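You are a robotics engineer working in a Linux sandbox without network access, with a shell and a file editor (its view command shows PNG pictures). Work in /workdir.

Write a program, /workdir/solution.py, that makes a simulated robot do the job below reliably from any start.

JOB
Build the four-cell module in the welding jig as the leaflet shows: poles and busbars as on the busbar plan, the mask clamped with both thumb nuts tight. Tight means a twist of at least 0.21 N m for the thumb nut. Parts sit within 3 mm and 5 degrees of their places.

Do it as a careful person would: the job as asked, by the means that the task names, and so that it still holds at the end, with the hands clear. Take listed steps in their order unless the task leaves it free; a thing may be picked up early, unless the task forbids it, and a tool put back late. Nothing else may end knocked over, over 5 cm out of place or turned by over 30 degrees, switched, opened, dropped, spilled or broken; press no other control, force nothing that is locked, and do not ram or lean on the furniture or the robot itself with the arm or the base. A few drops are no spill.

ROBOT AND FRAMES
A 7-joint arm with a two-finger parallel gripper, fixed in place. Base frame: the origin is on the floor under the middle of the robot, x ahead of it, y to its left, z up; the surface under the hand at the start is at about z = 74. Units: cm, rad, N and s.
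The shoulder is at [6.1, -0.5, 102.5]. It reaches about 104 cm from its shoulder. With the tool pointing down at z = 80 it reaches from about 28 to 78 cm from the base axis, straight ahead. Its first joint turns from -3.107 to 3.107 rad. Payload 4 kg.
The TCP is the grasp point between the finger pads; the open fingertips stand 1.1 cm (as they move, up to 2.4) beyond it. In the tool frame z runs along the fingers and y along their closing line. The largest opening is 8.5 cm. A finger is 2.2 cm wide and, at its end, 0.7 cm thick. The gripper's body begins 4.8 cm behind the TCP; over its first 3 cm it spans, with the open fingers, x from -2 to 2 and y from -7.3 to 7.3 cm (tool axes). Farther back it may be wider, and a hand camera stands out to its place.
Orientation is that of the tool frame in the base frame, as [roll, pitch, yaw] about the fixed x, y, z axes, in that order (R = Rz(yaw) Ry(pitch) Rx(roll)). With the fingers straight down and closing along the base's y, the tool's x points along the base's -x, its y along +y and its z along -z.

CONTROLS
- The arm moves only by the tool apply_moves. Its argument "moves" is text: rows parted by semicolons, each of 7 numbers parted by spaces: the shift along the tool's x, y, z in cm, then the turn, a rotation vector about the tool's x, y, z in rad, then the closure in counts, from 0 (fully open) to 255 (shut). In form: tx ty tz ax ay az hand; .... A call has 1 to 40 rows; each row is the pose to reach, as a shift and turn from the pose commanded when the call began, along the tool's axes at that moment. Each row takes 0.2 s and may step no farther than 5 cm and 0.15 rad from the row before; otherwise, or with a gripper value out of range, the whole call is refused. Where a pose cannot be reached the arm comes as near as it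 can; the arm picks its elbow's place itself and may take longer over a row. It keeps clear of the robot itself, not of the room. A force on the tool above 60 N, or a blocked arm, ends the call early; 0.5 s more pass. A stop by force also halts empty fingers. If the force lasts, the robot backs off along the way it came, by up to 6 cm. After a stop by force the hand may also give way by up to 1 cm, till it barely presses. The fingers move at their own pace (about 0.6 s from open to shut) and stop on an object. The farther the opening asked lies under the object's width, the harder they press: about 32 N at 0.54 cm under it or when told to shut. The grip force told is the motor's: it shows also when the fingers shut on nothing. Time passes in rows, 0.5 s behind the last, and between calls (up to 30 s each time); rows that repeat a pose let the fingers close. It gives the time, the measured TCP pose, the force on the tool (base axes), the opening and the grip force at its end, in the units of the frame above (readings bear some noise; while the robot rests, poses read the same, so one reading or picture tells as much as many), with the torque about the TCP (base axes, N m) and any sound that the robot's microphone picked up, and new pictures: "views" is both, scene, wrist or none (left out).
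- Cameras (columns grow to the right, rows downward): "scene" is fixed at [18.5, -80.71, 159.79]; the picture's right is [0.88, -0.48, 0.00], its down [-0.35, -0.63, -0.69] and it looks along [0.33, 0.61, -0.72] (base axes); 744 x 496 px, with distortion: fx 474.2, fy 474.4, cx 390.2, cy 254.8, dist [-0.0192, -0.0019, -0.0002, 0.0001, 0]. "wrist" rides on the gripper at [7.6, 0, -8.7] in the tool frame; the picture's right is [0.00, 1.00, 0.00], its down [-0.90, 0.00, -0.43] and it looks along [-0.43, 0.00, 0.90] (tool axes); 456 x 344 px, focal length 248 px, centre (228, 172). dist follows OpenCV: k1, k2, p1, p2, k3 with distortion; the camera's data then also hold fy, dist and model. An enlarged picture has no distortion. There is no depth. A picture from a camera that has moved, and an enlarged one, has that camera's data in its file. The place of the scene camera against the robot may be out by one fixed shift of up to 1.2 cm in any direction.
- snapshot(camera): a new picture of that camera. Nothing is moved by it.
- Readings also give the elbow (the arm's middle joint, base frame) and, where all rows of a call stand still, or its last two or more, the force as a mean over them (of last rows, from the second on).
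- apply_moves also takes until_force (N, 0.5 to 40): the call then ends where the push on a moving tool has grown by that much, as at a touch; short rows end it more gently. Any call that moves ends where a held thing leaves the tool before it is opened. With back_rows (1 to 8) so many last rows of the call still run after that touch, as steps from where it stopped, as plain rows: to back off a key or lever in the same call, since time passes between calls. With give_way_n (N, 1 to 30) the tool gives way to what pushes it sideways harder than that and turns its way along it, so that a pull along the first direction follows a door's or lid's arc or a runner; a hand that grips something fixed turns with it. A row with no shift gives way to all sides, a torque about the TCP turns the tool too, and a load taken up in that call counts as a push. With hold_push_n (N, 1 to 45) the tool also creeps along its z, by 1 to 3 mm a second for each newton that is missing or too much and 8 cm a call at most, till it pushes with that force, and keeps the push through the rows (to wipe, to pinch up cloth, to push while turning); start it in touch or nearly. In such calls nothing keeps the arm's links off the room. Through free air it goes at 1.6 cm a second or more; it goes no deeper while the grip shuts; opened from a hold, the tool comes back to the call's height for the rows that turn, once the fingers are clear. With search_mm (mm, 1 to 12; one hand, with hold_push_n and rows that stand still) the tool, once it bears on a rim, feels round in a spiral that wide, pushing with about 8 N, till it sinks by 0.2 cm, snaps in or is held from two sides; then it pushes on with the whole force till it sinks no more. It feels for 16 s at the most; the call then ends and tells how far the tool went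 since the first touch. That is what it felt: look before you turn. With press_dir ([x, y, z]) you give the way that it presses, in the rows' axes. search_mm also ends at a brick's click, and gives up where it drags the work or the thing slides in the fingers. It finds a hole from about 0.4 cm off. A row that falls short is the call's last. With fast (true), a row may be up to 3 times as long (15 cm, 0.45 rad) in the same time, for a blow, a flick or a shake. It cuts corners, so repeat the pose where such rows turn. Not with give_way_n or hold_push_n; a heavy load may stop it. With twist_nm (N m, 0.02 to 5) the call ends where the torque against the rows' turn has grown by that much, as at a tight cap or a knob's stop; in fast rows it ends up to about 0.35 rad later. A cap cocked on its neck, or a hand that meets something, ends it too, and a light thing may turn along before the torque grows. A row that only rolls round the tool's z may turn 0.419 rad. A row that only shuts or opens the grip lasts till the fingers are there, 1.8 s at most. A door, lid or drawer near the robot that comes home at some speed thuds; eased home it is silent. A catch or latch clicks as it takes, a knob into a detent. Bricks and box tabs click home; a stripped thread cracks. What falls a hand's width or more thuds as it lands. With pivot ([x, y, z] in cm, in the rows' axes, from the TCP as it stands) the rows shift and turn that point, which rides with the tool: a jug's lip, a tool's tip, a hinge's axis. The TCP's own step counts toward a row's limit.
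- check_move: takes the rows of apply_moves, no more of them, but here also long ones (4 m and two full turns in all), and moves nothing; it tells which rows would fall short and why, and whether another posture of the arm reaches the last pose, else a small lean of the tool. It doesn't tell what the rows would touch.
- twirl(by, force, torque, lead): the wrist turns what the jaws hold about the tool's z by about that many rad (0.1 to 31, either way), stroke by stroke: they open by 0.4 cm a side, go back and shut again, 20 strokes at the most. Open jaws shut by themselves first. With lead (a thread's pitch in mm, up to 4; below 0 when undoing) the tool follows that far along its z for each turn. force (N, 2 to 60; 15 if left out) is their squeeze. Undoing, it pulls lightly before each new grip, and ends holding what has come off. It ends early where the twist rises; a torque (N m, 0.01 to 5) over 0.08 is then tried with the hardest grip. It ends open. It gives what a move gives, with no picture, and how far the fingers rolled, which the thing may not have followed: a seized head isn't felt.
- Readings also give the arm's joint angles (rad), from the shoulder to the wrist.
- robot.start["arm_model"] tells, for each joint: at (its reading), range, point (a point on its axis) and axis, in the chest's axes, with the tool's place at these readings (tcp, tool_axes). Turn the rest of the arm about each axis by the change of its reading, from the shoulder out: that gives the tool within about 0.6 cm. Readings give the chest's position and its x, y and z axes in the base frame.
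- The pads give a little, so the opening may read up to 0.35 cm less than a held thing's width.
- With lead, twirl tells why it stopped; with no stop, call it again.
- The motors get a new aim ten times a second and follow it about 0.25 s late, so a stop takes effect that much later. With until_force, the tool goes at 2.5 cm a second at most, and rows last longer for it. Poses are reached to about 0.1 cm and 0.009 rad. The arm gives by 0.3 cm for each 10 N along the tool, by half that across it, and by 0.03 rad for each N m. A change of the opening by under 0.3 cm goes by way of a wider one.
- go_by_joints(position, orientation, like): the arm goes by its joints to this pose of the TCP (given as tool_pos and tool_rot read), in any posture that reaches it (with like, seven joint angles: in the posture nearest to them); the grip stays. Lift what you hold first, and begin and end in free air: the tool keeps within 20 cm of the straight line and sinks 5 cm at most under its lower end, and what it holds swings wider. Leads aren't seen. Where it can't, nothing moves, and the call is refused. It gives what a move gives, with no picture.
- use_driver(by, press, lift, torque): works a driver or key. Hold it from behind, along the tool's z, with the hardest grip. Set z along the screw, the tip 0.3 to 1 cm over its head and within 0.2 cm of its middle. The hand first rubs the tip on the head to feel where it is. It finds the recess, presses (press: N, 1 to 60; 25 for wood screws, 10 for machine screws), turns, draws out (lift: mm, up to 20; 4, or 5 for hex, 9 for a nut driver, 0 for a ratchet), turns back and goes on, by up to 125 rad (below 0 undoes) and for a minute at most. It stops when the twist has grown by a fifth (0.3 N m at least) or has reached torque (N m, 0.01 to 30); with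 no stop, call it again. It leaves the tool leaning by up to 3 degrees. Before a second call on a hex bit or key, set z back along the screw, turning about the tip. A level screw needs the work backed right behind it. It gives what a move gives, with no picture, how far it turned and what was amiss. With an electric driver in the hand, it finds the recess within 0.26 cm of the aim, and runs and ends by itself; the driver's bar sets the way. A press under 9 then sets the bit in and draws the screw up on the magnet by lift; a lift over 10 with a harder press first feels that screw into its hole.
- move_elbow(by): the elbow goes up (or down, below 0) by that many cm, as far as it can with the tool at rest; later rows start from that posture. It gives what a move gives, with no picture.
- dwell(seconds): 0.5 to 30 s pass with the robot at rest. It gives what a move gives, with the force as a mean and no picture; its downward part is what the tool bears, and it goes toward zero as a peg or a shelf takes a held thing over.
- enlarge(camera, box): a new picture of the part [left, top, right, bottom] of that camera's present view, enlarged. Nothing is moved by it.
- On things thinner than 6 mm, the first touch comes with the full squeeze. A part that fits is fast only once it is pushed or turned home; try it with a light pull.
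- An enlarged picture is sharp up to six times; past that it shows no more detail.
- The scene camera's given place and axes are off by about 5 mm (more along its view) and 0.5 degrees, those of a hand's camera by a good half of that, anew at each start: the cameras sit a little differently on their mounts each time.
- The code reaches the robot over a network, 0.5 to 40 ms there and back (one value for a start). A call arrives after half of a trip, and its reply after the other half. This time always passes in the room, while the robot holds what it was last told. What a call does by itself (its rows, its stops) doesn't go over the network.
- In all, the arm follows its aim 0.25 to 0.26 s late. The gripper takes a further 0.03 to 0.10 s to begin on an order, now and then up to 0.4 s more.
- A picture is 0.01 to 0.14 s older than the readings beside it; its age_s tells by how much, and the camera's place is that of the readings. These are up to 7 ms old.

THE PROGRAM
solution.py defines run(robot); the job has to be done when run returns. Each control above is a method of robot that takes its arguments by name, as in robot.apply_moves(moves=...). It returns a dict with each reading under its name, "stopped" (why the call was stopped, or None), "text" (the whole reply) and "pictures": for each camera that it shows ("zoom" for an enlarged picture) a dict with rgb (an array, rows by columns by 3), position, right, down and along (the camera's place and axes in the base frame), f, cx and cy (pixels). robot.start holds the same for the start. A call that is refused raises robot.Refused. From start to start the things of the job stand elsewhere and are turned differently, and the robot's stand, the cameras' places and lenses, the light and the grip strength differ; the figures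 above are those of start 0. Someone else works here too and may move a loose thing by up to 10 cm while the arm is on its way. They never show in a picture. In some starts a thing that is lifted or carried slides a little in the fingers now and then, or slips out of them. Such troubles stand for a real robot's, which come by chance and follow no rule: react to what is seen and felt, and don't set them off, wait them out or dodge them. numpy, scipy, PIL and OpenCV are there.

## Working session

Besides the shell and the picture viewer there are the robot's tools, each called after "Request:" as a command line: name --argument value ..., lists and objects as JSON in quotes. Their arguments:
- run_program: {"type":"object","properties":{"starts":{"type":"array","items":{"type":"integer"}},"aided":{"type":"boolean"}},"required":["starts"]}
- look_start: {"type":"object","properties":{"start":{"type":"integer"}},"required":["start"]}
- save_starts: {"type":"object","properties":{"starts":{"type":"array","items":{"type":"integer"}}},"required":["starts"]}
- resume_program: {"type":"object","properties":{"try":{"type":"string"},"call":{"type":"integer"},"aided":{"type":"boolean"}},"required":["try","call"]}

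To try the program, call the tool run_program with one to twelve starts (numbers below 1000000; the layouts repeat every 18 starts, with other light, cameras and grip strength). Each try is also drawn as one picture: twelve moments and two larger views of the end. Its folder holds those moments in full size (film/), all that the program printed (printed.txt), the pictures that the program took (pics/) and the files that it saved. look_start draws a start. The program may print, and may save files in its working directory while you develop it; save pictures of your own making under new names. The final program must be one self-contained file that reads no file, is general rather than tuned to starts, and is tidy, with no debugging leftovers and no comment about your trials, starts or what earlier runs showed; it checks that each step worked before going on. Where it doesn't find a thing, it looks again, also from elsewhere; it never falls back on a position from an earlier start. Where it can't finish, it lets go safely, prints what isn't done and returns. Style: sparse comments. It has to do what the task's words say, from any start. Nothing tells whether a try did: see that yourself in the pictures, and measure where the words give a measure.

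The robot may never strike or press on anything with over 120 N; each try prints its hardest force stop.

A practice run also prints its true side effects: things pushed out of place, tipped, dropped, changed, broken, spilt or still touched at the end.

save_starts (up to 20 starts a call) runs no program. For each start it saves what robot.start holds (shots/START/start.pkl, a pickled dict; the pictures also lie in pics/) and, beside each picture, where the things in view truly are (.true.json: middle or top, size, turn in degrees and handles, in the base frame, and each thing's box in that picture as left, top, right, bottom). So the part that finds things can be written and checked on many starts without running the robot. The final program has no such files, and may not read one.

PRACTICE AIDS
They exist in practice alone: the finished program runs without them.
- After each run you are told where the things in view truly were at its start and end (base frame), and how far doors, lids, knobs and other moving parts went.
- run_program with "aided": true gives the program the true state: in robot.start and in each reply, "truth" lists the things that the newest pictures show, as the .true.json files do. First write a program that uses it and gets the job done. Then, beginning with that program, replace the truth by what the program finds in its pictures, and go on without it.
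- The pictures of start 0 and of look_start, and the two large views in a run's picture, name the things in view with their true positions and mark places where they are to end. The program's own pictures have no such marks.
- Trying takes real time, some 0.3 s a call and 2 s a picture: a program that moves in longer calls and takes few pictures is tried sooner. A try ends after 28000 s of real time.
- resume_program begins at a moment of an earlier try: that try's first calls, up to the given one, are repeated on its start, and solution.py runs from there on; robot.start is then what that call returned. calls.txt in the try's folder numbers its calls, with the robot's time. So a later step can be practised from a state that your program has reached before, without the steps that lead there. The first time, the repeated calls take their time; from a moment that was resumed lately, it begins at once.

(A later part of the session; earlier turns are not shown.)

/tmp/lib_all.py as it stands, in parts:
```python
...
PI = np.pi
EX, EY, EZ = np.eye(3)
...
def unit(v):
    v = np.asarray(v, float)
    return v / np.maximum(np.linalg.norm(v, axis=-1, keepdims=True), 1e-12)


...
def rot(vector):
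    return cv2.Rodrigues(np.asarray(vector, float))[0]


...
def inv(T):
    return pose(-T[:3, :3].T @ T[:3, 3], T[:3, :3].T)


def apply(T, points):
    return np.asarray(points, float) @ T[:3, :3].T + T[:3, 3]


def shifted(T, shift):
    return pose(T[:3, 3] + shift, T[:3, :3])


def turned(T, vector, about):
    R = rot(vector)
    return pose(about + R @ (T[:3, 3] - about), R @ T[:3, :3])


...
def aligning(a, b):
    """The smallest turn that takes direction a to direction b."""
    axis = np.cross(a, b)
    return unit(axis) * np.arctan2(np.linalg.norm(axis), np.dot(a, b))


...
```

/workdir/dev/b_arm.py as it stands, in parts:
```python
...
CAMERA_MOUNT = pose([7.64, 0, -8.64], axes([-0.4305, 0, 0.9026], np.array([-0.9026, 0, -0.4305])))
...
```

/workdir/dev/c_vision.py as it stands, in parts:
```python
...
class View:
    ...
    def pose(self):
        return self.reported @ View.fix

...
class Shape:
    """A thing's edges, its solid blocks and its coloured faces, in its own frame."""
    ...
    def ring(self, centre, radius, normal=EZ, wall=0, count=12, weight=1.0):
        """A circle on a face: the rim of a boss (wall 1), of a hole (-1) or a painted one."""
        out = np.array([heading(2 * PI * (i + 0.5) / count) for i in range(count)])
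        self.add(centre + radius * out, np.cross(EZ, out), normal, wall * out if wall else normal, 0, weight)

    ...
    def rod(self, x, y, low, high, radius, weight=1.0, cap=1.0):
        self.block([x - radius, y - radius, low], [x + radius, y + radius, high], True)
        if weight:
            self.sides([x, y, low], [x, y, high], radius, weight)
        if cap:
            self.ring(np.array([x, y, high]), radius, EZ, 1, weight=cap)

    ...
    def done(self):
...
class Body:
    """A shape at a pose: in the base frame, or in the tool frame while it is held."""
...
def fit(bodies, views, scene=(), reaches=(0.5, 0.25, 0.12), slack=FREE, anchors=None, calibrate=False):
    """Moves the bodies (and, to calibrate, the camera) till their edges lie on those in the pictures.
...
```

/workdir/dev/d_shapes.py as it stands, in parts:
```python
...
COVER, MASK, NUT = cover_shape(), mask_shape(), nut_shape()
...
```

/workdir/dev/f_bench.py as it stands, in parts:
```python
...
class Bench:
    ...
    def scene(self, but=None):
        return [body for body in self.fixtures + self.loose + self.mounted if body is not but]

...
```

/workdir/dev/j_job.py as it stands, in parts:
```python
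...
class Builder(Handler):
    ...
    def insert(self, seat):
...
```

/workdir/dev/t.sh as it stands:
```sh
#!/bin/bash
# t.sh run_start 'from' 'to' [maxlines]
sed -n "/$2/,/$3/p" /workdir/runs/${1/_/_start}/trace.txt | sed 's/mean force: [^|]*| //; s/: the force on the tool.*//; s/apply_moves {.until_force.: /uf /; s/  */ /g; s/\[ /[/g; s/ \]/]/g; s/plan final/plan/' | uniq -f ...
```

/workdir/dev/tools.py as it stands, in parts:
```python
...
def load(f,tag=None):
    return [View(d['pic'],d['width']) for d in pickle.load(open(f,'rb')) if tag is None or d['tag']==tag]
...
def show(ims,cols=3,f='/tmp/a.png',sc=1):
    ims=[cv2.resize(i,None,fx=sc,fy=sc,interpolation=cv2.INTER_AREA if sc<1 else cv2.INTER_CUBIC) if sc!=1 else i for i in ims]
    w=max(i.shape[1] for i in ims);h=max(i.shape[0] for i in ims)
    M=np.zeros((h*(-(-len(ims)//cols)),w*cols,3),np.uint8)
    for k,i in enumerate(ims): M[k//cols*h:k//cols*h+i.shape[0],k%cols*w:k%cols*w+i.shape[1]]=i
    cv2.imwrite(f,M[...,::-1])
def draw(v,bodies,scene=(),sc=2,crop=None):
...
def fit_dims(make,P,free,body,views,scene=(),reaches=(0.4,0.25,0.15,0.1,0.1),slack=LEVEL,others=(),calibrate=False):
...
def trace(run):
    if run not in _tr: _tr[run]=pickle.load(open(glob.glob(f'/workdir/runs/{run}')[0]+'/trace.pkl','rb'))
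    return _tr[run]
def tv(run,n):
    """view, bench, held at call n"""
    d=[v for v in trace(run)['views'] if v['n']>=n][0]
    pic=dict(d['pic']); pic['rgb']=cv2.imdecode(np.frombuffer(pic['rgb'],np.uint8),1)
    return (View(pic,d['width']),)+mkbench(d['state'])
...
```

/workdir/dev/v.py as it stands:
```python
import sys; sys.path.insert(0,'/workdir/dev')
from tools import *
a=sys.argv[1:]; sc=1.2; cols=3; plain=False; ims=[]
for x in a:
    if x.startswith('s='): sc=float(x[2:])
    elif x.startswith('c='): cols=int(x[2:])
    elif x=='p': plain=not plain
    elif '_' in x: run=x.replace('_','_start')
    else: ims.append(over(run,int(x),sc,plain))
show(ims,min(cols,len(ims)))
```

```bash
cd /workdir/dev; W=220 ./t.sh 017_15 "STEP 16" "END" 70; ./t.sh 015_15 "STEP 10" "STEP 16" 200 | grep "STEP\|inspect\|lowered\|left"
```

```text
 0.0 #474 STEP 16 thumb nut
 0.0 #474 plan True open 4.9/2.7 run 2.6 lean 0.00/0.00 spin -0.07 merit 2.08 to [56. -0.22 88.62] r[-0.1 0. -120.]
 0.0 #474 take thumb nut[40.38 -13.66 73.93] r[0. 0. -40.3] 
 0.0 #474 plan True open 4.9/2.7 run 2.6 lean 0.00/0.00 spin -0.07 merit 2.08 to [56. -0.22 88.62] r[-0.1 0. -120.]
 830.3 #477 confirm thumb nut True [40.39 -13.65 73.97] r[0. -0. -40.2] 0.77
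 830.3 #477 plan True open 4.9/2.7 run 2.6 lean 0.00/0.00 spin -0.06 merit 2.08 to [56. -0.22 88.62] r[-0.1 0. -120.]
 838.0 #481 confirm thumb nut True [40.4 -13.62 73.97] r[0. 0. -48.6] 0.77
 838.0 #481 confirm thumb nut True [40.4 -13.65 73.97] r[-0. -0. -64.5] 0.80
 846.5 #484 hover 
 851.0 #487 hold [-0.1 -0. 2.68] pitch 0.5 0.83 jig [0.08 10.73 17.44] up [-0. -0.37] yaw -120.0 w 2.57 F [0.4 0.2 -1.1]
 851.0 #487 insert 
 853.6 #490 hold [-0.08 -0. 2.68] pitch -0.1 0.83 jig [0.03 10.73 15.23] up [0.16 0.2] yaw -119.9 w 2.57 F [0.5 0.4 -0.7]
 857.3 #492 uf 5.0} [55.98 -0.33 92.24] F [0.5 0.3 -0.1] w 2.57 stopped in row 4
 857.3 #492 lowered to -0.01
 858.7 #493 left at [-0.02 10.71 14.39] r[-0.6 -0.2 -119.9]
 858.7 #493 run_down thumb nut[55.99 -0.27 89.56] r[-0.7 -0.1 -119.9] 
 859.7 #495 nut gap 0.92 score 0.83 tool [-0.03 -0.12 3.62]
 921.1 #496 twirl {'by': 15.7, 'force': 15, 'torque': 0.07, 'lead': 1.25} [55.95 -0.18 91.99] F [0.2 1. 0.7] w 3.89 fingers rolled: 14.312 | strokes: 6
 922.1 #498 nut gap 0.55 score 0.79 tool [-0.06 0.03 3.36]
 985.5 #499 twirl {'by': 15.7, 'force': 15, 'torque': 0.07, 'lead': 1.25} [56.05 -0.21 91.67] F [0.1 1.1 0.2] w 3.99 fingers rolled: 12.566 | strokes: 5
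 986.5 #501 nut gap 0.33 score 0.80 tool [0.04 0. 3.05]
 986.5 #501 STEP 17 thumb nut
 986.5 #501 take thumb nut[43.14 -53.34 74.75] r[-0. -0. -19.3] 
 986.5 #501 plan True open 4.9/2.7 run 2.6 lean 0.00/0.00 spin 0.10 merit 2.08 to [56. -21.74 88.62] r[0. 0.1 90.]
 996.1 #504 confirm thumb nut True [43.22 -53.35 74.77] r[-0. 0. -20.3] 0.65
 996.1 #504 plan True open 4.9/2.7 run 2.6 lean 0.00/0.00 spin 0.08 merit 2.08 to [56. -21.74 88.62] r[0. 0.1 90.]
1003.1 #508 confirm thumb nut True [43.21 -53.31 74.77] r[-0. 0. -21.3] 0.75
1003.1 #508 confirm thumb nut True [43.2 -53.34 74.77] r[0. 0. -39.7] 0.69
1012.3 #512 hover 
1018.7 #515 hold [0.22 -0. 2.72] pitch -1.9 0.75 jig [0. -10.65 17.34] up [-1.1 -1.88] yaw 89.7 w 2.75 F [0. -0.2 -0.3]
1018.7 #515 insert 
1021.4 #518 hold [0.22 -0.01 2.73] pitch -2.2 0.75 jig [0.08 -10.77 15.21] up [-0.21 -0.2] yaw 90.1 w 2.75 F [0.2 0.2 -0.7]
1025.0 #520 uf 5.0} [55.97 -21.86 92.37] F [0. 0.2 1.1] w 2.68 stopped in row 5
1025.0 #520 lowered to 0.07
1026.3 #521 left at [0.03 -10.77 14.47] r[-0.1 -0.4 90.1]
1026.3 #521 run_down thumb nut[56.03 -21.75 89.64] r[-0. -0.3 90.1] 
1027.4 #523 nut gap 1.04 score 0.72 tool [-0.04 -0.13 3.76]
1089.1 #524 twirl {'by': 15.7, 'force': 15, 'torque': 0.07, 'lead': 1.25} [56.02 -21.65 92.86] F [0.2 -0.3 -0.8] w 4.03 fingers rolled: 15.708 | strokes: 6
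1090.1 #526 nut gap 0.94 score 0.73 tool [0.02 0.08 4.24]
1150.5 #527 twirl {'by': 15.7, 'force': 15, 'torque': 0.07, 'lead': 1.25} [56.07 -21.58 93.49] F [1. -0.1 0.6] w 4.02 fingers rolled: 14.312 | strokes: 6
1151.5 #529 nut gap 1.01 score 0.63 tool [0.07 0.15 4.88]
1154.4 #530 twirl {'by': 15.7, 'force': 15, 'torque': 0.07, 'lead': 1.25} [56.13 -21.49 93.78] F [0.5 0.3 1.1] w 0.01 fingers rolled: 0.0 | strokes: 0 | stopped: the grip shut on nothing
1155.4 #532 nut gap 1.01 score 0.62 tool [0.14 0.24 5.16]
1157.7 #533 twirl {'by': 15.7, 'force': 15, 'torque': 0.07, 'lead': 1.25} [56.14 -21.49 93.78] F [-0.5 -0.4 0.3] w 0.01 fingers rolled: 0.0 | strokes: 0 | stopped: the jaws are shut, and hold nothing
1158.7 #535 nut gap 1.00 score 0.61 tool [0.14 0.24 5.16]
1161.0 #536 twirl {'by': 15.7, 'force': 15, 'torque': 0.07, 'lead': 1.25} [56.14 -21.49 93.78] F [0.6 -0.3 1.] w 0.01 fingers rolled: 0.0 | strokes: 0 | stopped: the jaws are shut, and hold nothing
1162.1 #538 nut gap 1.10 score 0.61 tool [0.14 0.24 5.16]
1164.3 #539 twirl {'by': 15.7, 'force': 15, 'torque': 0.07, 'lead': 1.25} [56.14 -21.49 93.78] F [0. -0.2 -0.1] w 0.01 fingers rolled: 0.0 | strokes: 0 | stopped: the jaws are shut, and hold nothing
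1165.4 #541 nut gap 0.65 score 0.62 tool [0.14 0.24 5.16]
1167.2 #542 TROUBLE run_down the thumb nut does not run down its stud
1167.2 #542 recover 
1167.2 #542 look_again 
1186.2 #555 confirm thumb nut True [56. -21.79 89.56] r[-1.9 -2.4 -0.3] 0.68
1186.2 #555 STEP 17 thumb nut
1186.2 #555 reach_for thumb nut[56. -21.79 89.56] r[-1.9 -2.4 -0.3]
1196.1 #558 run_down thumb nut[56. -21.79 89.56] r[-1.9 -2.4 -0.3] 
1197.1 #560 nut gap 0.95 score 0.65 tool [-0. -0.02 3.6]
1258.3 #561 twirl {'by': 15.7, 'force': 15, 'torque': 0.07, 'lead': 1.25} [56.06 -21.71 92.68] F [-0.2 -0.5 -1.4] w 3.99 fingers rolled: 15.01 | strokes: 6
1259.4 #563 nut gap 1.01 score 0.65 tool [0.06 0.02 4.06]
1331.0 #564 twirl {'by': 15.7, 'force': 15, 'torque': 0.07, 'lead': 1.25} [56.02 -21.78 93.24] F [0.2 0.3 0.3] w 3.92 fingers rolled: 15.708 | strokes: 6
1332.0 #566 nut gap 1.03 score 0.70 tool [0.02 -0.05 4.62]
1376.3 #567 twirl {'by': 15.7, 'force': 15, 'torque': 0.07, 'lead': 1.25} [55.99 -21.66 93.41] F [0. -0.3 -0.7] w 0.0 heard: thud | fingers rolled: 6.283 | strokes: 3 | stopped: the grip shut on nothing
1379.1 #570 TROUBLE nut_gap the thumb nut is not seen on its stud
1379.1 #570 recover 
1379.1 #570 look_again 
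1399.1 #583 confirm thumb nut False [56. -21.74 89.59] r[0. 0. 0.] 0.70
1399.1 #583 seek thumb nut 1 1253 ['[58.73 -27.11 73.54] r[13.9 0.8 24.6] 0.59'] cpu 2
1399.1 #583 STEP 17 thumb nut
1399.1 #583 take thumb nut[58.73 -27.11 73.54] r[13.9 0.8 24.6] 
1399.1 #583 plan False open 4.9/2.7 run 1.9 lean 0.24/0.00 spin 2.11 merit 0.68 to [71.5 -14.5 73.97] r[0. 0. -67.5]
 582.7 #323 STEP 10 link busbar
 608.8 #340 lowered to 0.06
 611.8 #342 left at [1.64 3.09 11.47] r[-1. -1.4 -89.8]
 612.8 #344 inspect link busbar [-0.04 0.03 0.09] r[-0. -1.3 0.9] 0.88 ev 51
 612.8 #344 STEP 11 link busbar
 642.3 #362 lowered to 0.06
 645.4 #364 left at [-1.61 -0.03 11.46] r[-0.7 -0.3 -90.]
 646.4 #366 inspect link busbar [0.03 0.01 -0.05] r[0.1 -0.7 0.1] 0.87 ev 57
 646.4 #366 STEP 12 link busbar
 678.7 #384 lowered to 0.05
 681.6 #386 left at [1.65 -3.09 11.45] r[-0.5 -0.3 90.1]
 682.7 #388 inspect link busbar [-0.05 -0.06 -0.03] r[-0.6 0. 0.] 0.89 ev 65
 682.7 #388 STEP 13 red end busbar
 712.0 #406 lowered to 0.12
 715.1 #408 left at [-1.57 5.97 11.52] r[0.2 -0.1 -90.2]
 716.1 #410 inspect red end busbar [-0.01 -0.05 0.24] r[-0.9 1.9 0.1] 0.73 ev 56
 716.1 #410 STEP 14 black end busbar
 745.8 #428 lowered to 0.06
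 748.9 #430 left at [-1.59 -5.93 11.46] r[-0. -0.1 -90.]
 749.9 #432 inspect black end busbar [0.04 0.04 -0.01] r[0.7 0.3 0.] 0.86 ev 58
 749.9 #432 STEP 15 mask
 787.0 #450 left at [15.57 -3.48 -1.13] r[0.1 -0.3 89.9]
 820.5 #470 lowered to 0.11
 823.5 #472 left at [-0.01 -0.02 11.66] r[0. 0.3 90.1]
 824.5 #474 inspect mask [0.03 -0. 0.07] r[-0.1 -0. 0.3] 0.90 ev 180
 824.5 #474 STEP 16 thumb nut
```

```bash
cd /workdir/dev; export OMP_NUM_THREADS=1; python v.py s=1.1 015_15 474 017_15 501 523 546 549 555
```

```text
(no output)
```

View /tmp/a.png

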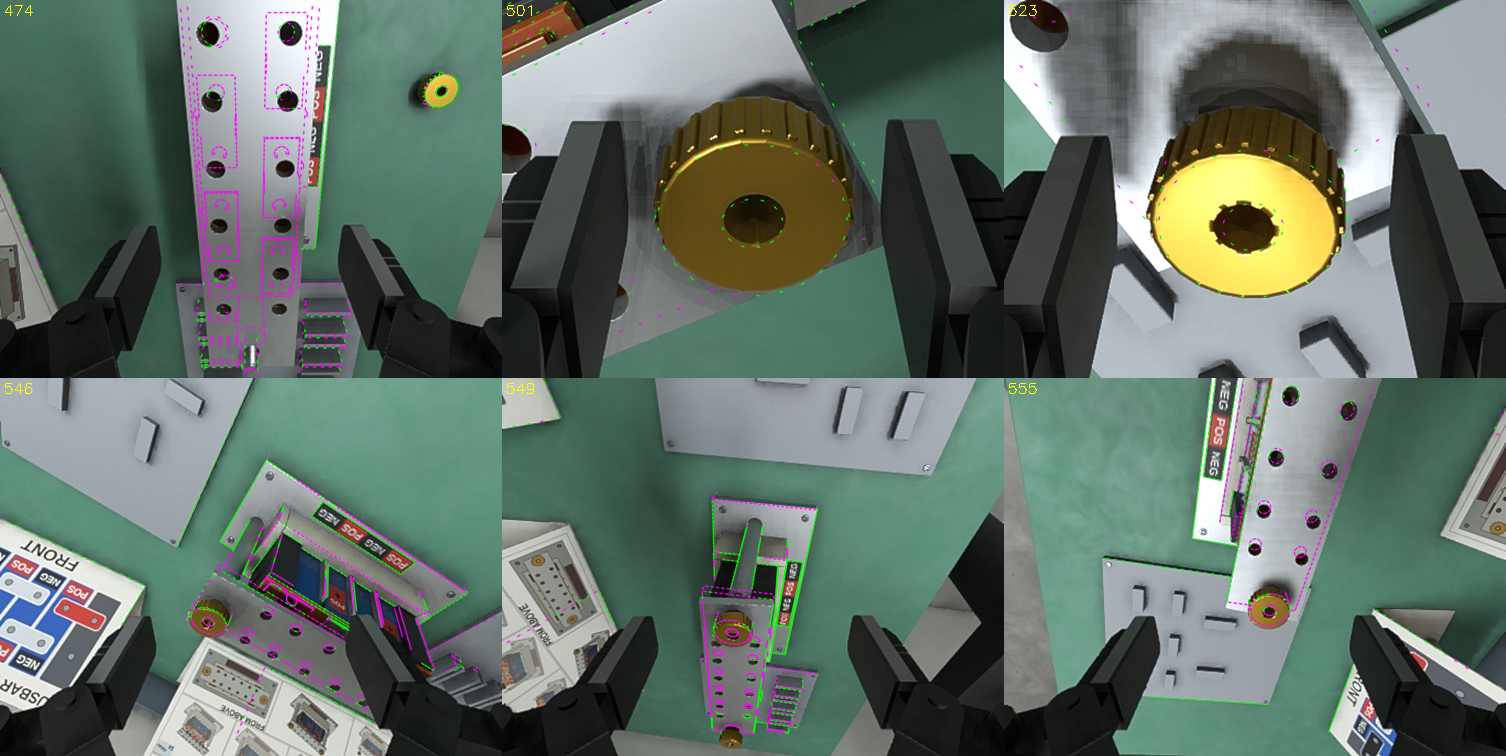

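```bash
cd /workdir/dev; export OMP_NUM_THREADS=1; cat > /tmp/q.py <<'E'
import sys; sys.path.insert(0,'/workdir/dev')
from tools import *
def maskfit(run,ns,slack):
    vs=[tv(run,n) for n in ns]; B=vs[0][1]; m=[b for b in B.mounted if b.shape is MASK][0]
    best=None
    for dz,tl in ((0,0),(.3,.03),(.6,.06),(.3,0),(.6,0),(.6,.03)):
        b=Body(MASK,turned(shifted(m.T,dz*EZ),-tl*EX,m.middle))
        fit([b],[v[0] for v in vs],B.scene(m)+[v[2] for v in vs[:1] if v[2]],(.3,.2,.1),slack)
        if best is None or b.score>best.score: best=b
    P=inv(B.jig.T)@best.T
    e=sorted(apply(P,[[10.76,0,1.9],[-10.76,0,1.9]]).tolist(),key=lambda p:-p[1])
    print(run,ns,'top A %.2f top B %.2f'%(e[0][2],e[1][2]),P[:3,3],np.degrees(P[:2,2]),'%.2f ev %.0f'%(best.score,best.evidence))
S=np.array([.03,.03,.5,.05,.02,.005])
for n in (487,490,495,498,501,515,518,523,526,529,560): maskfit('017_start15',[n],S)
maskfit('017_start15',[546,549,552,555],S*3)
maskfit('017_start15',[574,577,580,583],S*3)
E
python /tmp/q.py;  python v.py s=1.1 017_15 487 515 518 526 529 552
```

```text
017_start15 [487] top A 13.82 top B 14.72 [ 0.001 -0.007 12.369] [-0.192  2.395] 0.75 ev 23
017_start15 [490] top A 13.88 top B 14.63 [ 0.     0.002 12.358] [-0.039  2.011] 0.80 ev 13
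017_start15 [495] top A 13.90 top B 14.01 [-0.001  0.004 12.057] [-0.066  0.292] 0.68 ev 12
017_start15 [498] top A 13.93 top B 14.49 [ 0.003 -0.006 12.309] [-0.444  1.492] 0.66 ev 21
017_start15 [501] top A 13.84 top B 14.36 [ 0.001 -0.017 12.201] [-0.199  1.388] 0.70 ev 25
017_start15 [515] top A 13.47 top B 14.23 [-0.004 -0.024 11.954] [-0.09   2.037] 0.52 ev 22
017_start15 [518] top A 13.40 top B 14.25 [ 0.001 -0.001 11.925] [-0.09   2.252] 0.63 ev 9
017_start15 [523] top A 13.61 top B 14.18 [-0.002 -0.024 11.994] [-0.191  1.509] 0.60 ev 12
017_start15 [526] top A 13.74 top B 14.66 [ 0.006 -0.01  12.302] [-0.031  2.447] 0.60 ev 28
017_start15 [529] top A 13.80 top B 14.50 [ 0.002 -0.012 12.25 ] [-0.136  1.847] 0.64 ev 23
017_start15 [560] top A 13.53 top B 14.12 [-0.001 -0.025 11.925] [-0.459  1.574] 0.66 ev 39
017_start15 [546, 549, 552, 555] top A 13.63 top B 14.38 [ 0.117 -0.165 12.115] [-6.13   1.969] 0.86 ev 592
017_start15 [574, 577, 580, 583] top A 13.66 top B 14.42 [ 0.116 -0.17  12.149] [-6.177  2.009] 0.84 ev 586
```

View /tmp/a.png

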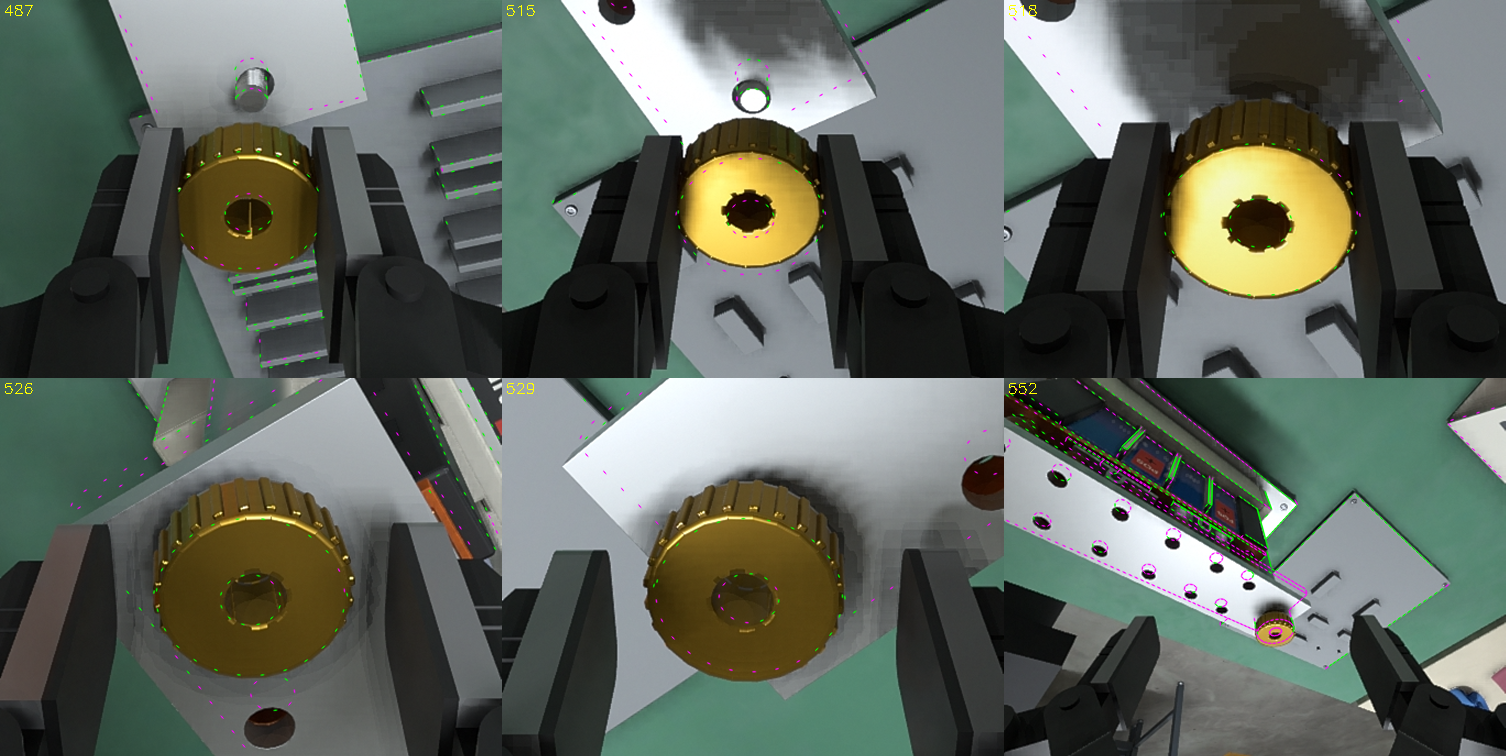

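```bash
cd /workdir/dev; export OMP_NUM_THREADS=1; sed -i '/^S=/,$d' /tmp/q.py; cat >> /tmp/q.py <<'E'
S=np.array([.03,.03,.5,.05,.02,.005])
if __name__=='__main__':
  for run,a in (('015_start15',474),('015_start0',490),('015_start13',514)):
    ns=[v['n'] for v in trace(run)['views'] if v['n']>a]
    print(ns[:18])
    for n in ns[:9]:
        try: maskfit(run,[n],S)
        except Exception as e: print(n,e)
E
python /tmp/q.py; grep -n "TROUBLE" ../runs/015_start0/trace.txt | head -3;  ./t.sh 015_0 "STEP 16" "TROUBLE" 50 | grep "twirl\|hold\|inspect\|uf"
```

```text
[477, 481, 487, 490, 499, 502, 506, 512, 515, 518, 527, 531, 534, 537, 540, 543, 547, 553]
015_start15 [477] top A 13.45 top B 13.45 [-0.    0.   11.55] [-0.  0.] 0.00 ev 0
015_start15 [481] top A 13.45 top B 13.45 [-0.    0.   11.55] [-0.  0.] 0.00 ev 0
015_start15 [487] top A 13.56 top B 14.58 [-0.009 -0.004 12.17 ] [-0.067  2.724] 0.85 ev 27
015_start15 [490] top A 13.51 top B 13.45 [-0.008  0.002 11.579] [-0.091 -0.142] 0.78 ev 11
015_start15 [499] top A 13.11 top B 14.34 [-0.003 -0.044 11.829] [0.021 3.263] 0.53 ev 30
015_start15 [502] top A 13.45 top B 13.45 [-0.    0.   11.55] [-0.  0.] 0.00 ev 0
015_start15 [506] top A 13.45 top B 13.45 [-0.    0.   11.55] [-0.  0.] 0.00 ev 0
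015_start15 [512] top A 13.75 top B 14.58 [-0.003 -0.02  12.268] [0.223 2.227] 0.75 ev 21
015_start15 [515] top A 13.41 top B 14.68 [-0.001 -0.02  12.149] [0.017 3.384] 0.59 ev 10
[493, 497, 503, 506, 509, 518, 521, 525, 531, 534, 537, 546, 550, 553, 556, 559, 562, 566]
015_start0 [493] top A 13.45 top B 13.45 [ 0.   -0.   11.55] [ 0. -0.] 0.00 ev 0
015_start0 [497] top A 13.45 top B 13.45 [ 0.   -0.   11.55] [ 0. -0.] 0.00 ev 0
015_start0 [503] top A 13.52 top B 13.51 [-0.013 -0.009 11.613] [-0.018 -0.029] 0.72 ev 24
015_start0 [506] top A 13.60 top B 13.49 [-0.002  0.005 11.643] [-0.053 -0.299] 0.65 ev 8
015_start0 [509] top A 13.65 top B 13.52 [ 0.     0.007 11.683] [ 0.036 -0.352] 0.65 ev 10
015_start0 [518] top A 13.32 top B 14.16 [-0.014 -0.027 11.841] [-0.197  2.236] 0.64 ev 35
015_start0 [521] top A 13.45 top B 13.45 [ 0.   -0.   11.55] [ 0. -0.] 0.00 ev 0
015_start0 [525] top A 13.45 top B 13.45 [ 0.   -0.   11.55] [ 0. -0.] 0.00 ev 0
015_start0 [531] top A 13.51 top B 14.69 [-0.011 -0.008 12.206] [0.076 3.145] 0.76 ev 32
[517, 521, 527, 530, 539, 543, 546, 549, 552, 555, 559, 568, 571, 574, 577, 580, 584, 593]
015_start13 [517] top A 13.45 top B 13.45 [ 0.    0.   11.55] [0. 0.] 0.00 ev 0
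015_start13 [521] top A 13.45 top B 13.45 [ 0.    0.   11.55] [0. 0.] 0.00 ev 0
015_start13 [527] top A 13.67 top B 14.64 [-0.015 -0.002 12.258] [0.088 2.581] 0.63 ev 24
015_start13 [530] top A 13.43 top B 14.62 [-0.013 -0.016 12.128] [0.003 3.186] 0.67 ev 14
015_start13 [539] top A 13.40 top B 14.73 [-0.008 -0.028 12.169] [-0.065  3.532] 0.53 ev 34
015_start13 [543] top A 13.15 top B 14.75 [-0.034 -0.027 12.056] [2.068 4.279] 0.94 ev 142
015_start13 [546] top A 13.37 top B 14.70 [-0.021 -0.029 12.141] [0.627 3.546] 0.86 ev 140
015_start13 [549] top A 13.29 top B 14.70 [-0.036 -0.018 12.098] [1.85  3.765] 0.83 ev 110
015_start13 [552] top A 13.13 top B 14.75 [-0.028 -0.071 12.044] [1.37  4.312] 0.69 ev 127
347:1456.5 #546  TROUBLE inspect the thumb nut is not seen in its seat
370:1790.7 #584  TROUBLE inspect the thumb nut is not seen in its seat
393:2126.4 #622  TROUBLE inspect the thumb nut is not seen in its seat
 887.1 #503 hold [0.01 -0.01 2.65] pitch -1.3 0.85 jig [-0.1 10.82 18.57] up [-0.6 1.09] yaw -30.0 w 2.81 F [-0.6 0.3 -0.4]
 889.9 #506 hold [0.04 -0.02 2.63] pitch -1.7 0.86 jig [0.09 10.64 15.42] up [-0.41 0.78] yaw -30.0 w 2.81 F [-0.6 1. -0.2]
 891.8 #509 hold [0.06 -0.02 2.61] pitch -1.7 0.85 jig [0.03 10.76 15.4] up [-0.22 0.12] yaw -30.0 w 2.81 F [-0.2 -0.1 -0.4]
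 894.6 #510 uf 4} [61.08 4.67 92.26] F [0.7 0.8 -0.1] w 2.81 stopped in row 11
 955.2 #511 twirl {'by': 31, 'force': 15, 'torque': 0.3, 'lead': 1.25} [61.1 4.79 91.82] F [-0.4 0.1 0.5] w 4.2 fingers rolled: 14.661 | strokes: 6
1026.6 #512 twirl {'by': 31, 'force': 15, 'torque': 0.3, 'lead': 1.25} [60.99 4.81 91.56] F [-0.4 0.1 0.] w 3.89 fingers rolled: 15.708 | strokes: 6
1099.5 #513 twirl {'by': 31, 'force': 15, 'torque': 0.3, 'lead': 1.25} [60.97 4.81 91.23] F [-0.1 -0.2 -0.2] w 3.89 fingers rolled: 15.882 | strokes: 6
1137.5 #514 twirl {'by': 31, 'force': 15, 'torque': 0.3, 'lead': 1.25} [60.94 4.9 91.18] F [-0.6 0.8 0.6] w 3.89 fingers rolled: 4.939 | strokes: 4 | stopped: the twist a
1141.4 #518 inspect thumb nut [0. 0.05 -0.06] r[0.4 -0.1 -14.3] 0.81 ev 35
1169.3 #531 hold [-0.07 -0.01 2.72] pitch -1.0 0.79 jig [-0.03 -10.8 18.4] up [-0.76 -0.51] yaw 59.9 w 2.78 F [-0.1 -1.1 -0.7]
1172.3 #534 hold [-0.12 -0.01 2.77] pitch -0.7 0.81 jig [0.06 -10.87 15.3] up [0.14 0.6] yaw 59.9 w 2.78 F [0.3 -0.7 -0.1]
1174.2 #537 hold [-0.16 -0.02 2.8] pitch -0.4 0.82 jig [-0.04 -10.8 15.34] up [0.09 0.34] yaw 59.9 w 2.78 F [-0.1 -1.1 -1.2]
1176.8 #538 uf 4} [61.14 -16.66 92.68] F [0.4 0.1 1.4] w 2.78 stopped in row 10
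1240.5 #539 twirl {'by': 31, 'force': 15, 'torque': 0.3, 'lead': 1.25} [61.12 -16.29 92.72] F [0.3 -0.6 -0.3] w 4.08 fingers rolled: 16.93 | strokes: 6
1310.1 #540 twirl {'by': 31, 'force': 15, 'torque': 0.3, 'lead': 1.25} [60.8 -16.41 92.73] F [-0.4 -0.2 -0.2] w 3.89 fingers rolled: 15.533 | strokes: 6
1381.6 #541 twirl {'by': 31, 'force': 15, 'torque': 0.3, 'lead': 1.25} [60.56 -16.43 92.93] F [-0.3 0.4 -1.2] w 3.94 fingers rolled: 15.882 | strokes: 6
1452.5 #542 twirl {'by': 31, 'force': 15, 'torque': 0.3, 'lead': 1.25} [60.54 -16.74 93.17] F [0.4 -0.2 -0.4] w 3.94 fingers rolled: 15.708 | strokes: 6
1456.5 #546 inspect thumb nut [0.58 0.03 1.63] r[2.6 -1.5 -10.9] 0.83 ev 33
1456.5 #546 TROUBLE inspect the thumb nut is not seen in its seat
```

```bash
cd /workdir/dev; export OMP_NUM_THREADS=1; ls ../runs/017_start15/film ../runs/017_start15/pics | head -30; python v.py s=1.1 015_15 487 017_15 487 015_0 503
```

```text
../runs/017_start15/film:
00_0s.png
01_26s.png
02_157s.png
03_198s.png
04_281s.png
05_348s.png
06_490s.png
07_610s.png
08_837s.png
09_1151s.png
10_1572s.png
11_1737s.png

../runs/017_start15/pics:
514_zoom.json
514_zoom.png
517_zoom.json
517_zoom.png
522_zoom.json
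522_zoom.png
528_zoom.json
528_zoom.png
531_zoom.json
531_zoom.png
536_zoom.json
536_zoom.png
540_zoom.json
540_zoom.png
544_zoom.json
```

View /tmp/a.png

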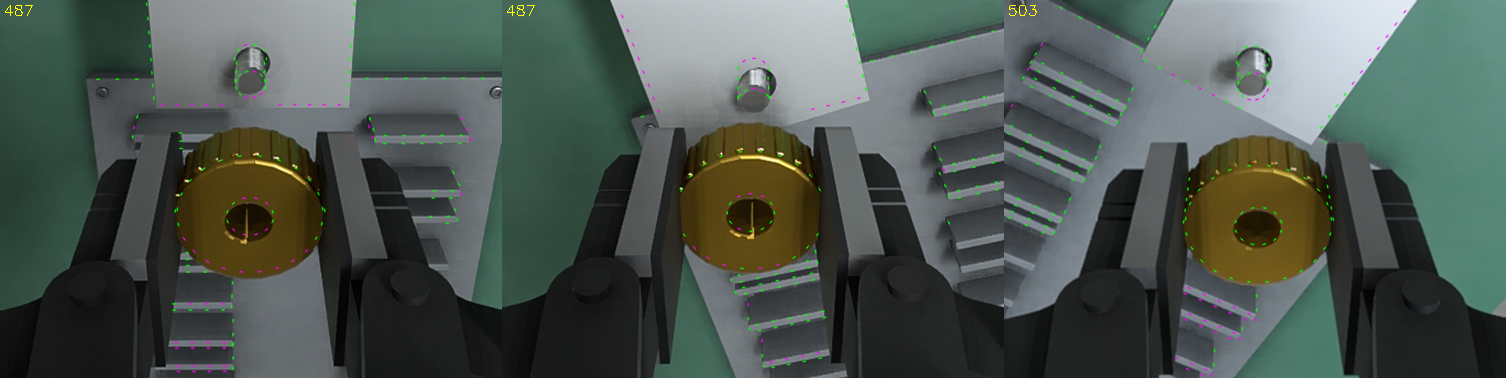

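```bash
cd /workdir/dev; export OMP_NUM_THREADS=1; W=200 ./t.sh 017_15 "#583  STEP" "END" 44 | grep -v "plan"; python v.py s=1.1 017_15 $(grep "hold \[" ../runs/017_start15/trace.txt | awk '{print substr($2,2)}' | sed -n '5,7p')
```

```text
1399.1 #583 STEP 17 thumb nut
1399.1 #583 take thumb nut[58.73 -27.11 73.54] r[13.9 0.8 24.6] 
1413.0 #586 confirm thumb nut True [58.81 -27.4 73.51] r[0. -0. 23.6] 0.80
1429.8 #590 confirm thumb nut True [58.84 -27.5 73.51] r[-0. 0. 18.4] 0.64
1429.8 #590 confirm thumb nut True [58.82 -27.44 73.45] r[-0. -0. 3.5] 0.74
1440.8 #595 set_down 
1445.9 #598 hold [-0.84 -0. 5.05] pitch 2.0 0.65 jig [16.14 -2.33 1.34] up [-6.37 -11.28] yaw -0.4 w 1.69 F [-0.9 0.1 -0.6]
1455.2 #602 left at [15.55 -3.49 -1.71] r[-0. -0.1 0.]
1455.2 #602 take thumb nut[71.53 -14.48 73.97] r[-0.1 -0. 0.] 
1462.8 #605 confirm thumb nut True [71.33 -15.02 73.97] r[-0.5 0.2 0.7] 0.67
1472.9 #609 confirm thumb nut True [71.23 -15.27 73.97] r[0. -0. -2.2] 0.60
1472.9 #609 confirm thumb nut True [71.19 -15.27 73.97] r[0. -0. -3.1] 0.60
1480.0 #612 hover 
1488.0 #615 hold [-1.17 -0.01 4.2] pitch -8.0 0.73 jig [-0.61 -11.79 15.89] up [-4.04 -6.85] yaw 179.7 w 2.6 F [-0.1 -0.5 -0.3]
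1488.0 #615 TROUBLE hover the thumb nut sits askew in the fingers
1488.0 #615 recover 
1488.0 #615 put_aside
1488.0 #615 set_down 
1495.8 #618 hold [-1.18 -0.01 4.19] pitch -8.9 0.67 jig [15.41 -3.55 2.74] up [-0.3 0.97] yaw 45.2 w 2.6 F [0. -0.2 -0.8]
1504.2 #622 left at [15.53 -3.52 -1.81] r[-0.1 -0.1 44.9]
1504.2 #622 STEP 17 thumb nut
1504.2 #622 take thumb nut[71.52 -14.5 73.97] r[-0.1 -0.1 44.9] 
1512.8 #625 confirm thumb nut True [72.69 -15.81 73.97] r[0. 0. 35.7] 0.48
1520.7 #629 confirm thumb nut True [72.4 -16.02 73.97] r[-0. 0. 59.7] 0.58
1520.7 #629 confirm thumb nut True [72.37 -16.01 73.97] r[-0. 0. 86.9] 0.55
1532.4 #632 hover 
1536.6 #635 hold [-0.77 -0. 3.68] pitch -8.1 0.64 jig [-0.45 -11.19 16.45] up [-5.82 -5.74] yaw 90.2 w 2.77 F [-0.3 -0.4 -1.4]
1536.6 #635 TROUBLE hover the thumb nut sits askew in the fingers
1536.6 #635 recover 
1536.6 #635 put_aside
1536.6 #635 set_down 
1541.2 #638 hold [-0.77 -0.01 3.67] pitch -10.9 0.60 jig [15.6 -3.46 2.83] up [-1.77 -1.83] yaw 90.3 w 2.77 F [0. 0.3 -1.7]
1549.8 #642 left at [15.52 -3.54 -1.74] r[-0.1 -0.1 90.2]
1549.8 #642 STEP 17 thumb nut
```

View /tmp/a.png

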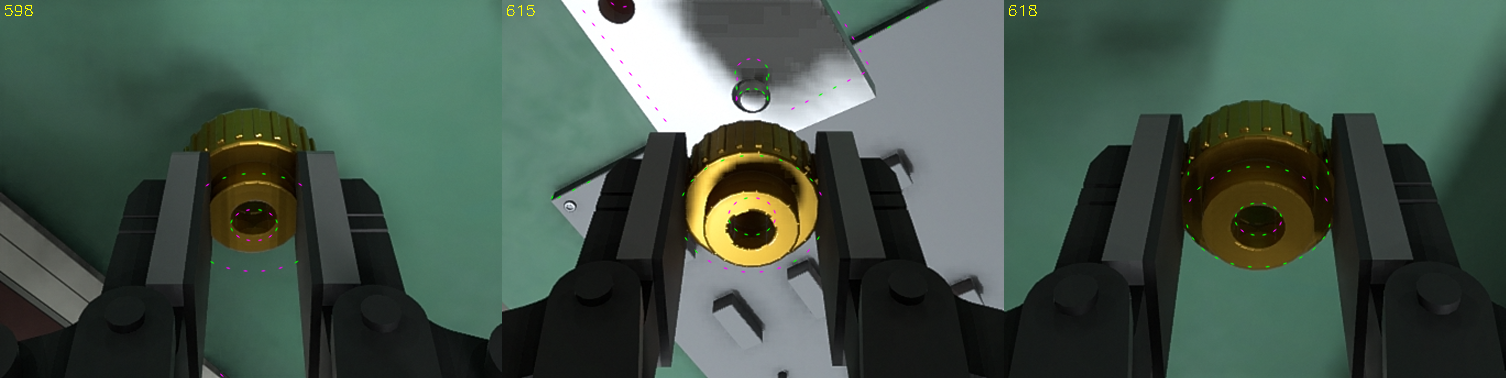

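```bash
cd /workdir/dev; export OMP_NUM_THREADS=1; cat > /tmp/q2.py <<'E'
import sys; sys.path.insert(0,'/workdir/dev')
from tools import *
TR=pickle.load(open('truth.pkl','rb'))
for k in TR:
    for t in TR[k]:
        if t['name']=='thumb nut' and (t['tilt']>1 or k==0): print(k,t)
def make(R=1.38,r=0.88,h=0.7,H=1.68,hole=0.42):
    s=Shape("thumb nut",0.25)
    s.rod(0,0,h,H,R,1,0); s.rod(0,0,0,h,r,1,0)
    for z,n,rad in ((H,EZ,R-.05),(h,-EZ,R-.05),(0,-EZ,r)): s.ring(z*EZ,rad,n,1,24)
    for z,n in ((H,EZ),(0,-EZ)): s.ring(z*EZ,hole,n,-1,12)
    return s.done()
ims=[]
for n,flip in ((598,1),(618,1),(638,1),(487,0),(490,0),(501,0)):
    v,B,h=tv('017_start15',n)
    if h is None: b=[x for x in B.loose if x.shape is NUT and x.T[2,3]>85][0]; T=b.T; held=False
    else: T=h.T; held=True
    best=None
    for d in np.arange(-1.5,1.6,.25):
        ray=unit(apply(T,NUT.middle)-(CAMERA_MOUNT[:3,3] if held else v.eye))
        for up in (0,.3,-.3):
            P=shifted(T,d*ray+up*EZ)
            if held: P=turned(P,aligning(P[:3,2],-EZ),apply(P,NUT.middle))
            if flip: P=P@pose(1.68*EZ,rot(PI*EX))
            b=Body(make(),P,held); fit([b],[v],(),(.3,.15,.1),np.array([.3,.1,.3,.01,.1,.001]))
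            if best is None or b.score>best.score: best=b
    print(n,best.score,v.opening,end=' ')
    fit_dims(make,dict(R=1.38,r=0.88,h=0.7,H=1.68,hole=.42),['r','h','hole'] if flip else ['h','hole'],best,[v],(),(.25,.15,.1,.1),np.array([.3,.1,.3,.01,.1,.001]))
    ims.append(draw(v,[best],(),1.1))
show(ims,3)
E
python /tmp/q2.py
```

```text
598 0.8122070212655479 1.69 r=0.877(0.040), h=0.643(0.091), hole=0.422(0.035) | rms 0.013 n 37/38 [-0.486 -0.014  2.325] [  -3.868    2.304 -119.95 ]
618 0.818521409345218 2.6 r=0.903(0.029), h=0.588(0.079), hole=0.430(0.030) | rms 0.013 n 56/56 [-0.495 -0.013  1.253] [   1.077   -0.588 -119.996]
638 0.830014908815177 2.77 r=0.890(0.026), h=0.613(0.063), hole=0.473(0.036) | rms 0.014 n 60/65 [-0.677 -0.021  1.351] [ -0.564   1.278 -44.996]
487 0.8447258169108579 2.57 h=0.700(0.500), hole=0.420(0.032) | rms 0.007 n 31/32 [-0.078 -0.01   2.695] [-178.376  -23.484    0.827]
490 0.8479605820283982 2.57 h=0.700(0.500), hole=0.422(0.032) | rms 0.008 n 32/32 [-0.048 -0.014  2.677] [-178.269  -23.47     1.627]
501 0.865438768753021 3.99 h=0.702(0.500), hole=0.429(0.028) | rms 0.007 n 38/38 [55.922 -0.164 89.004] [0.019 1.513 0.   ]
```

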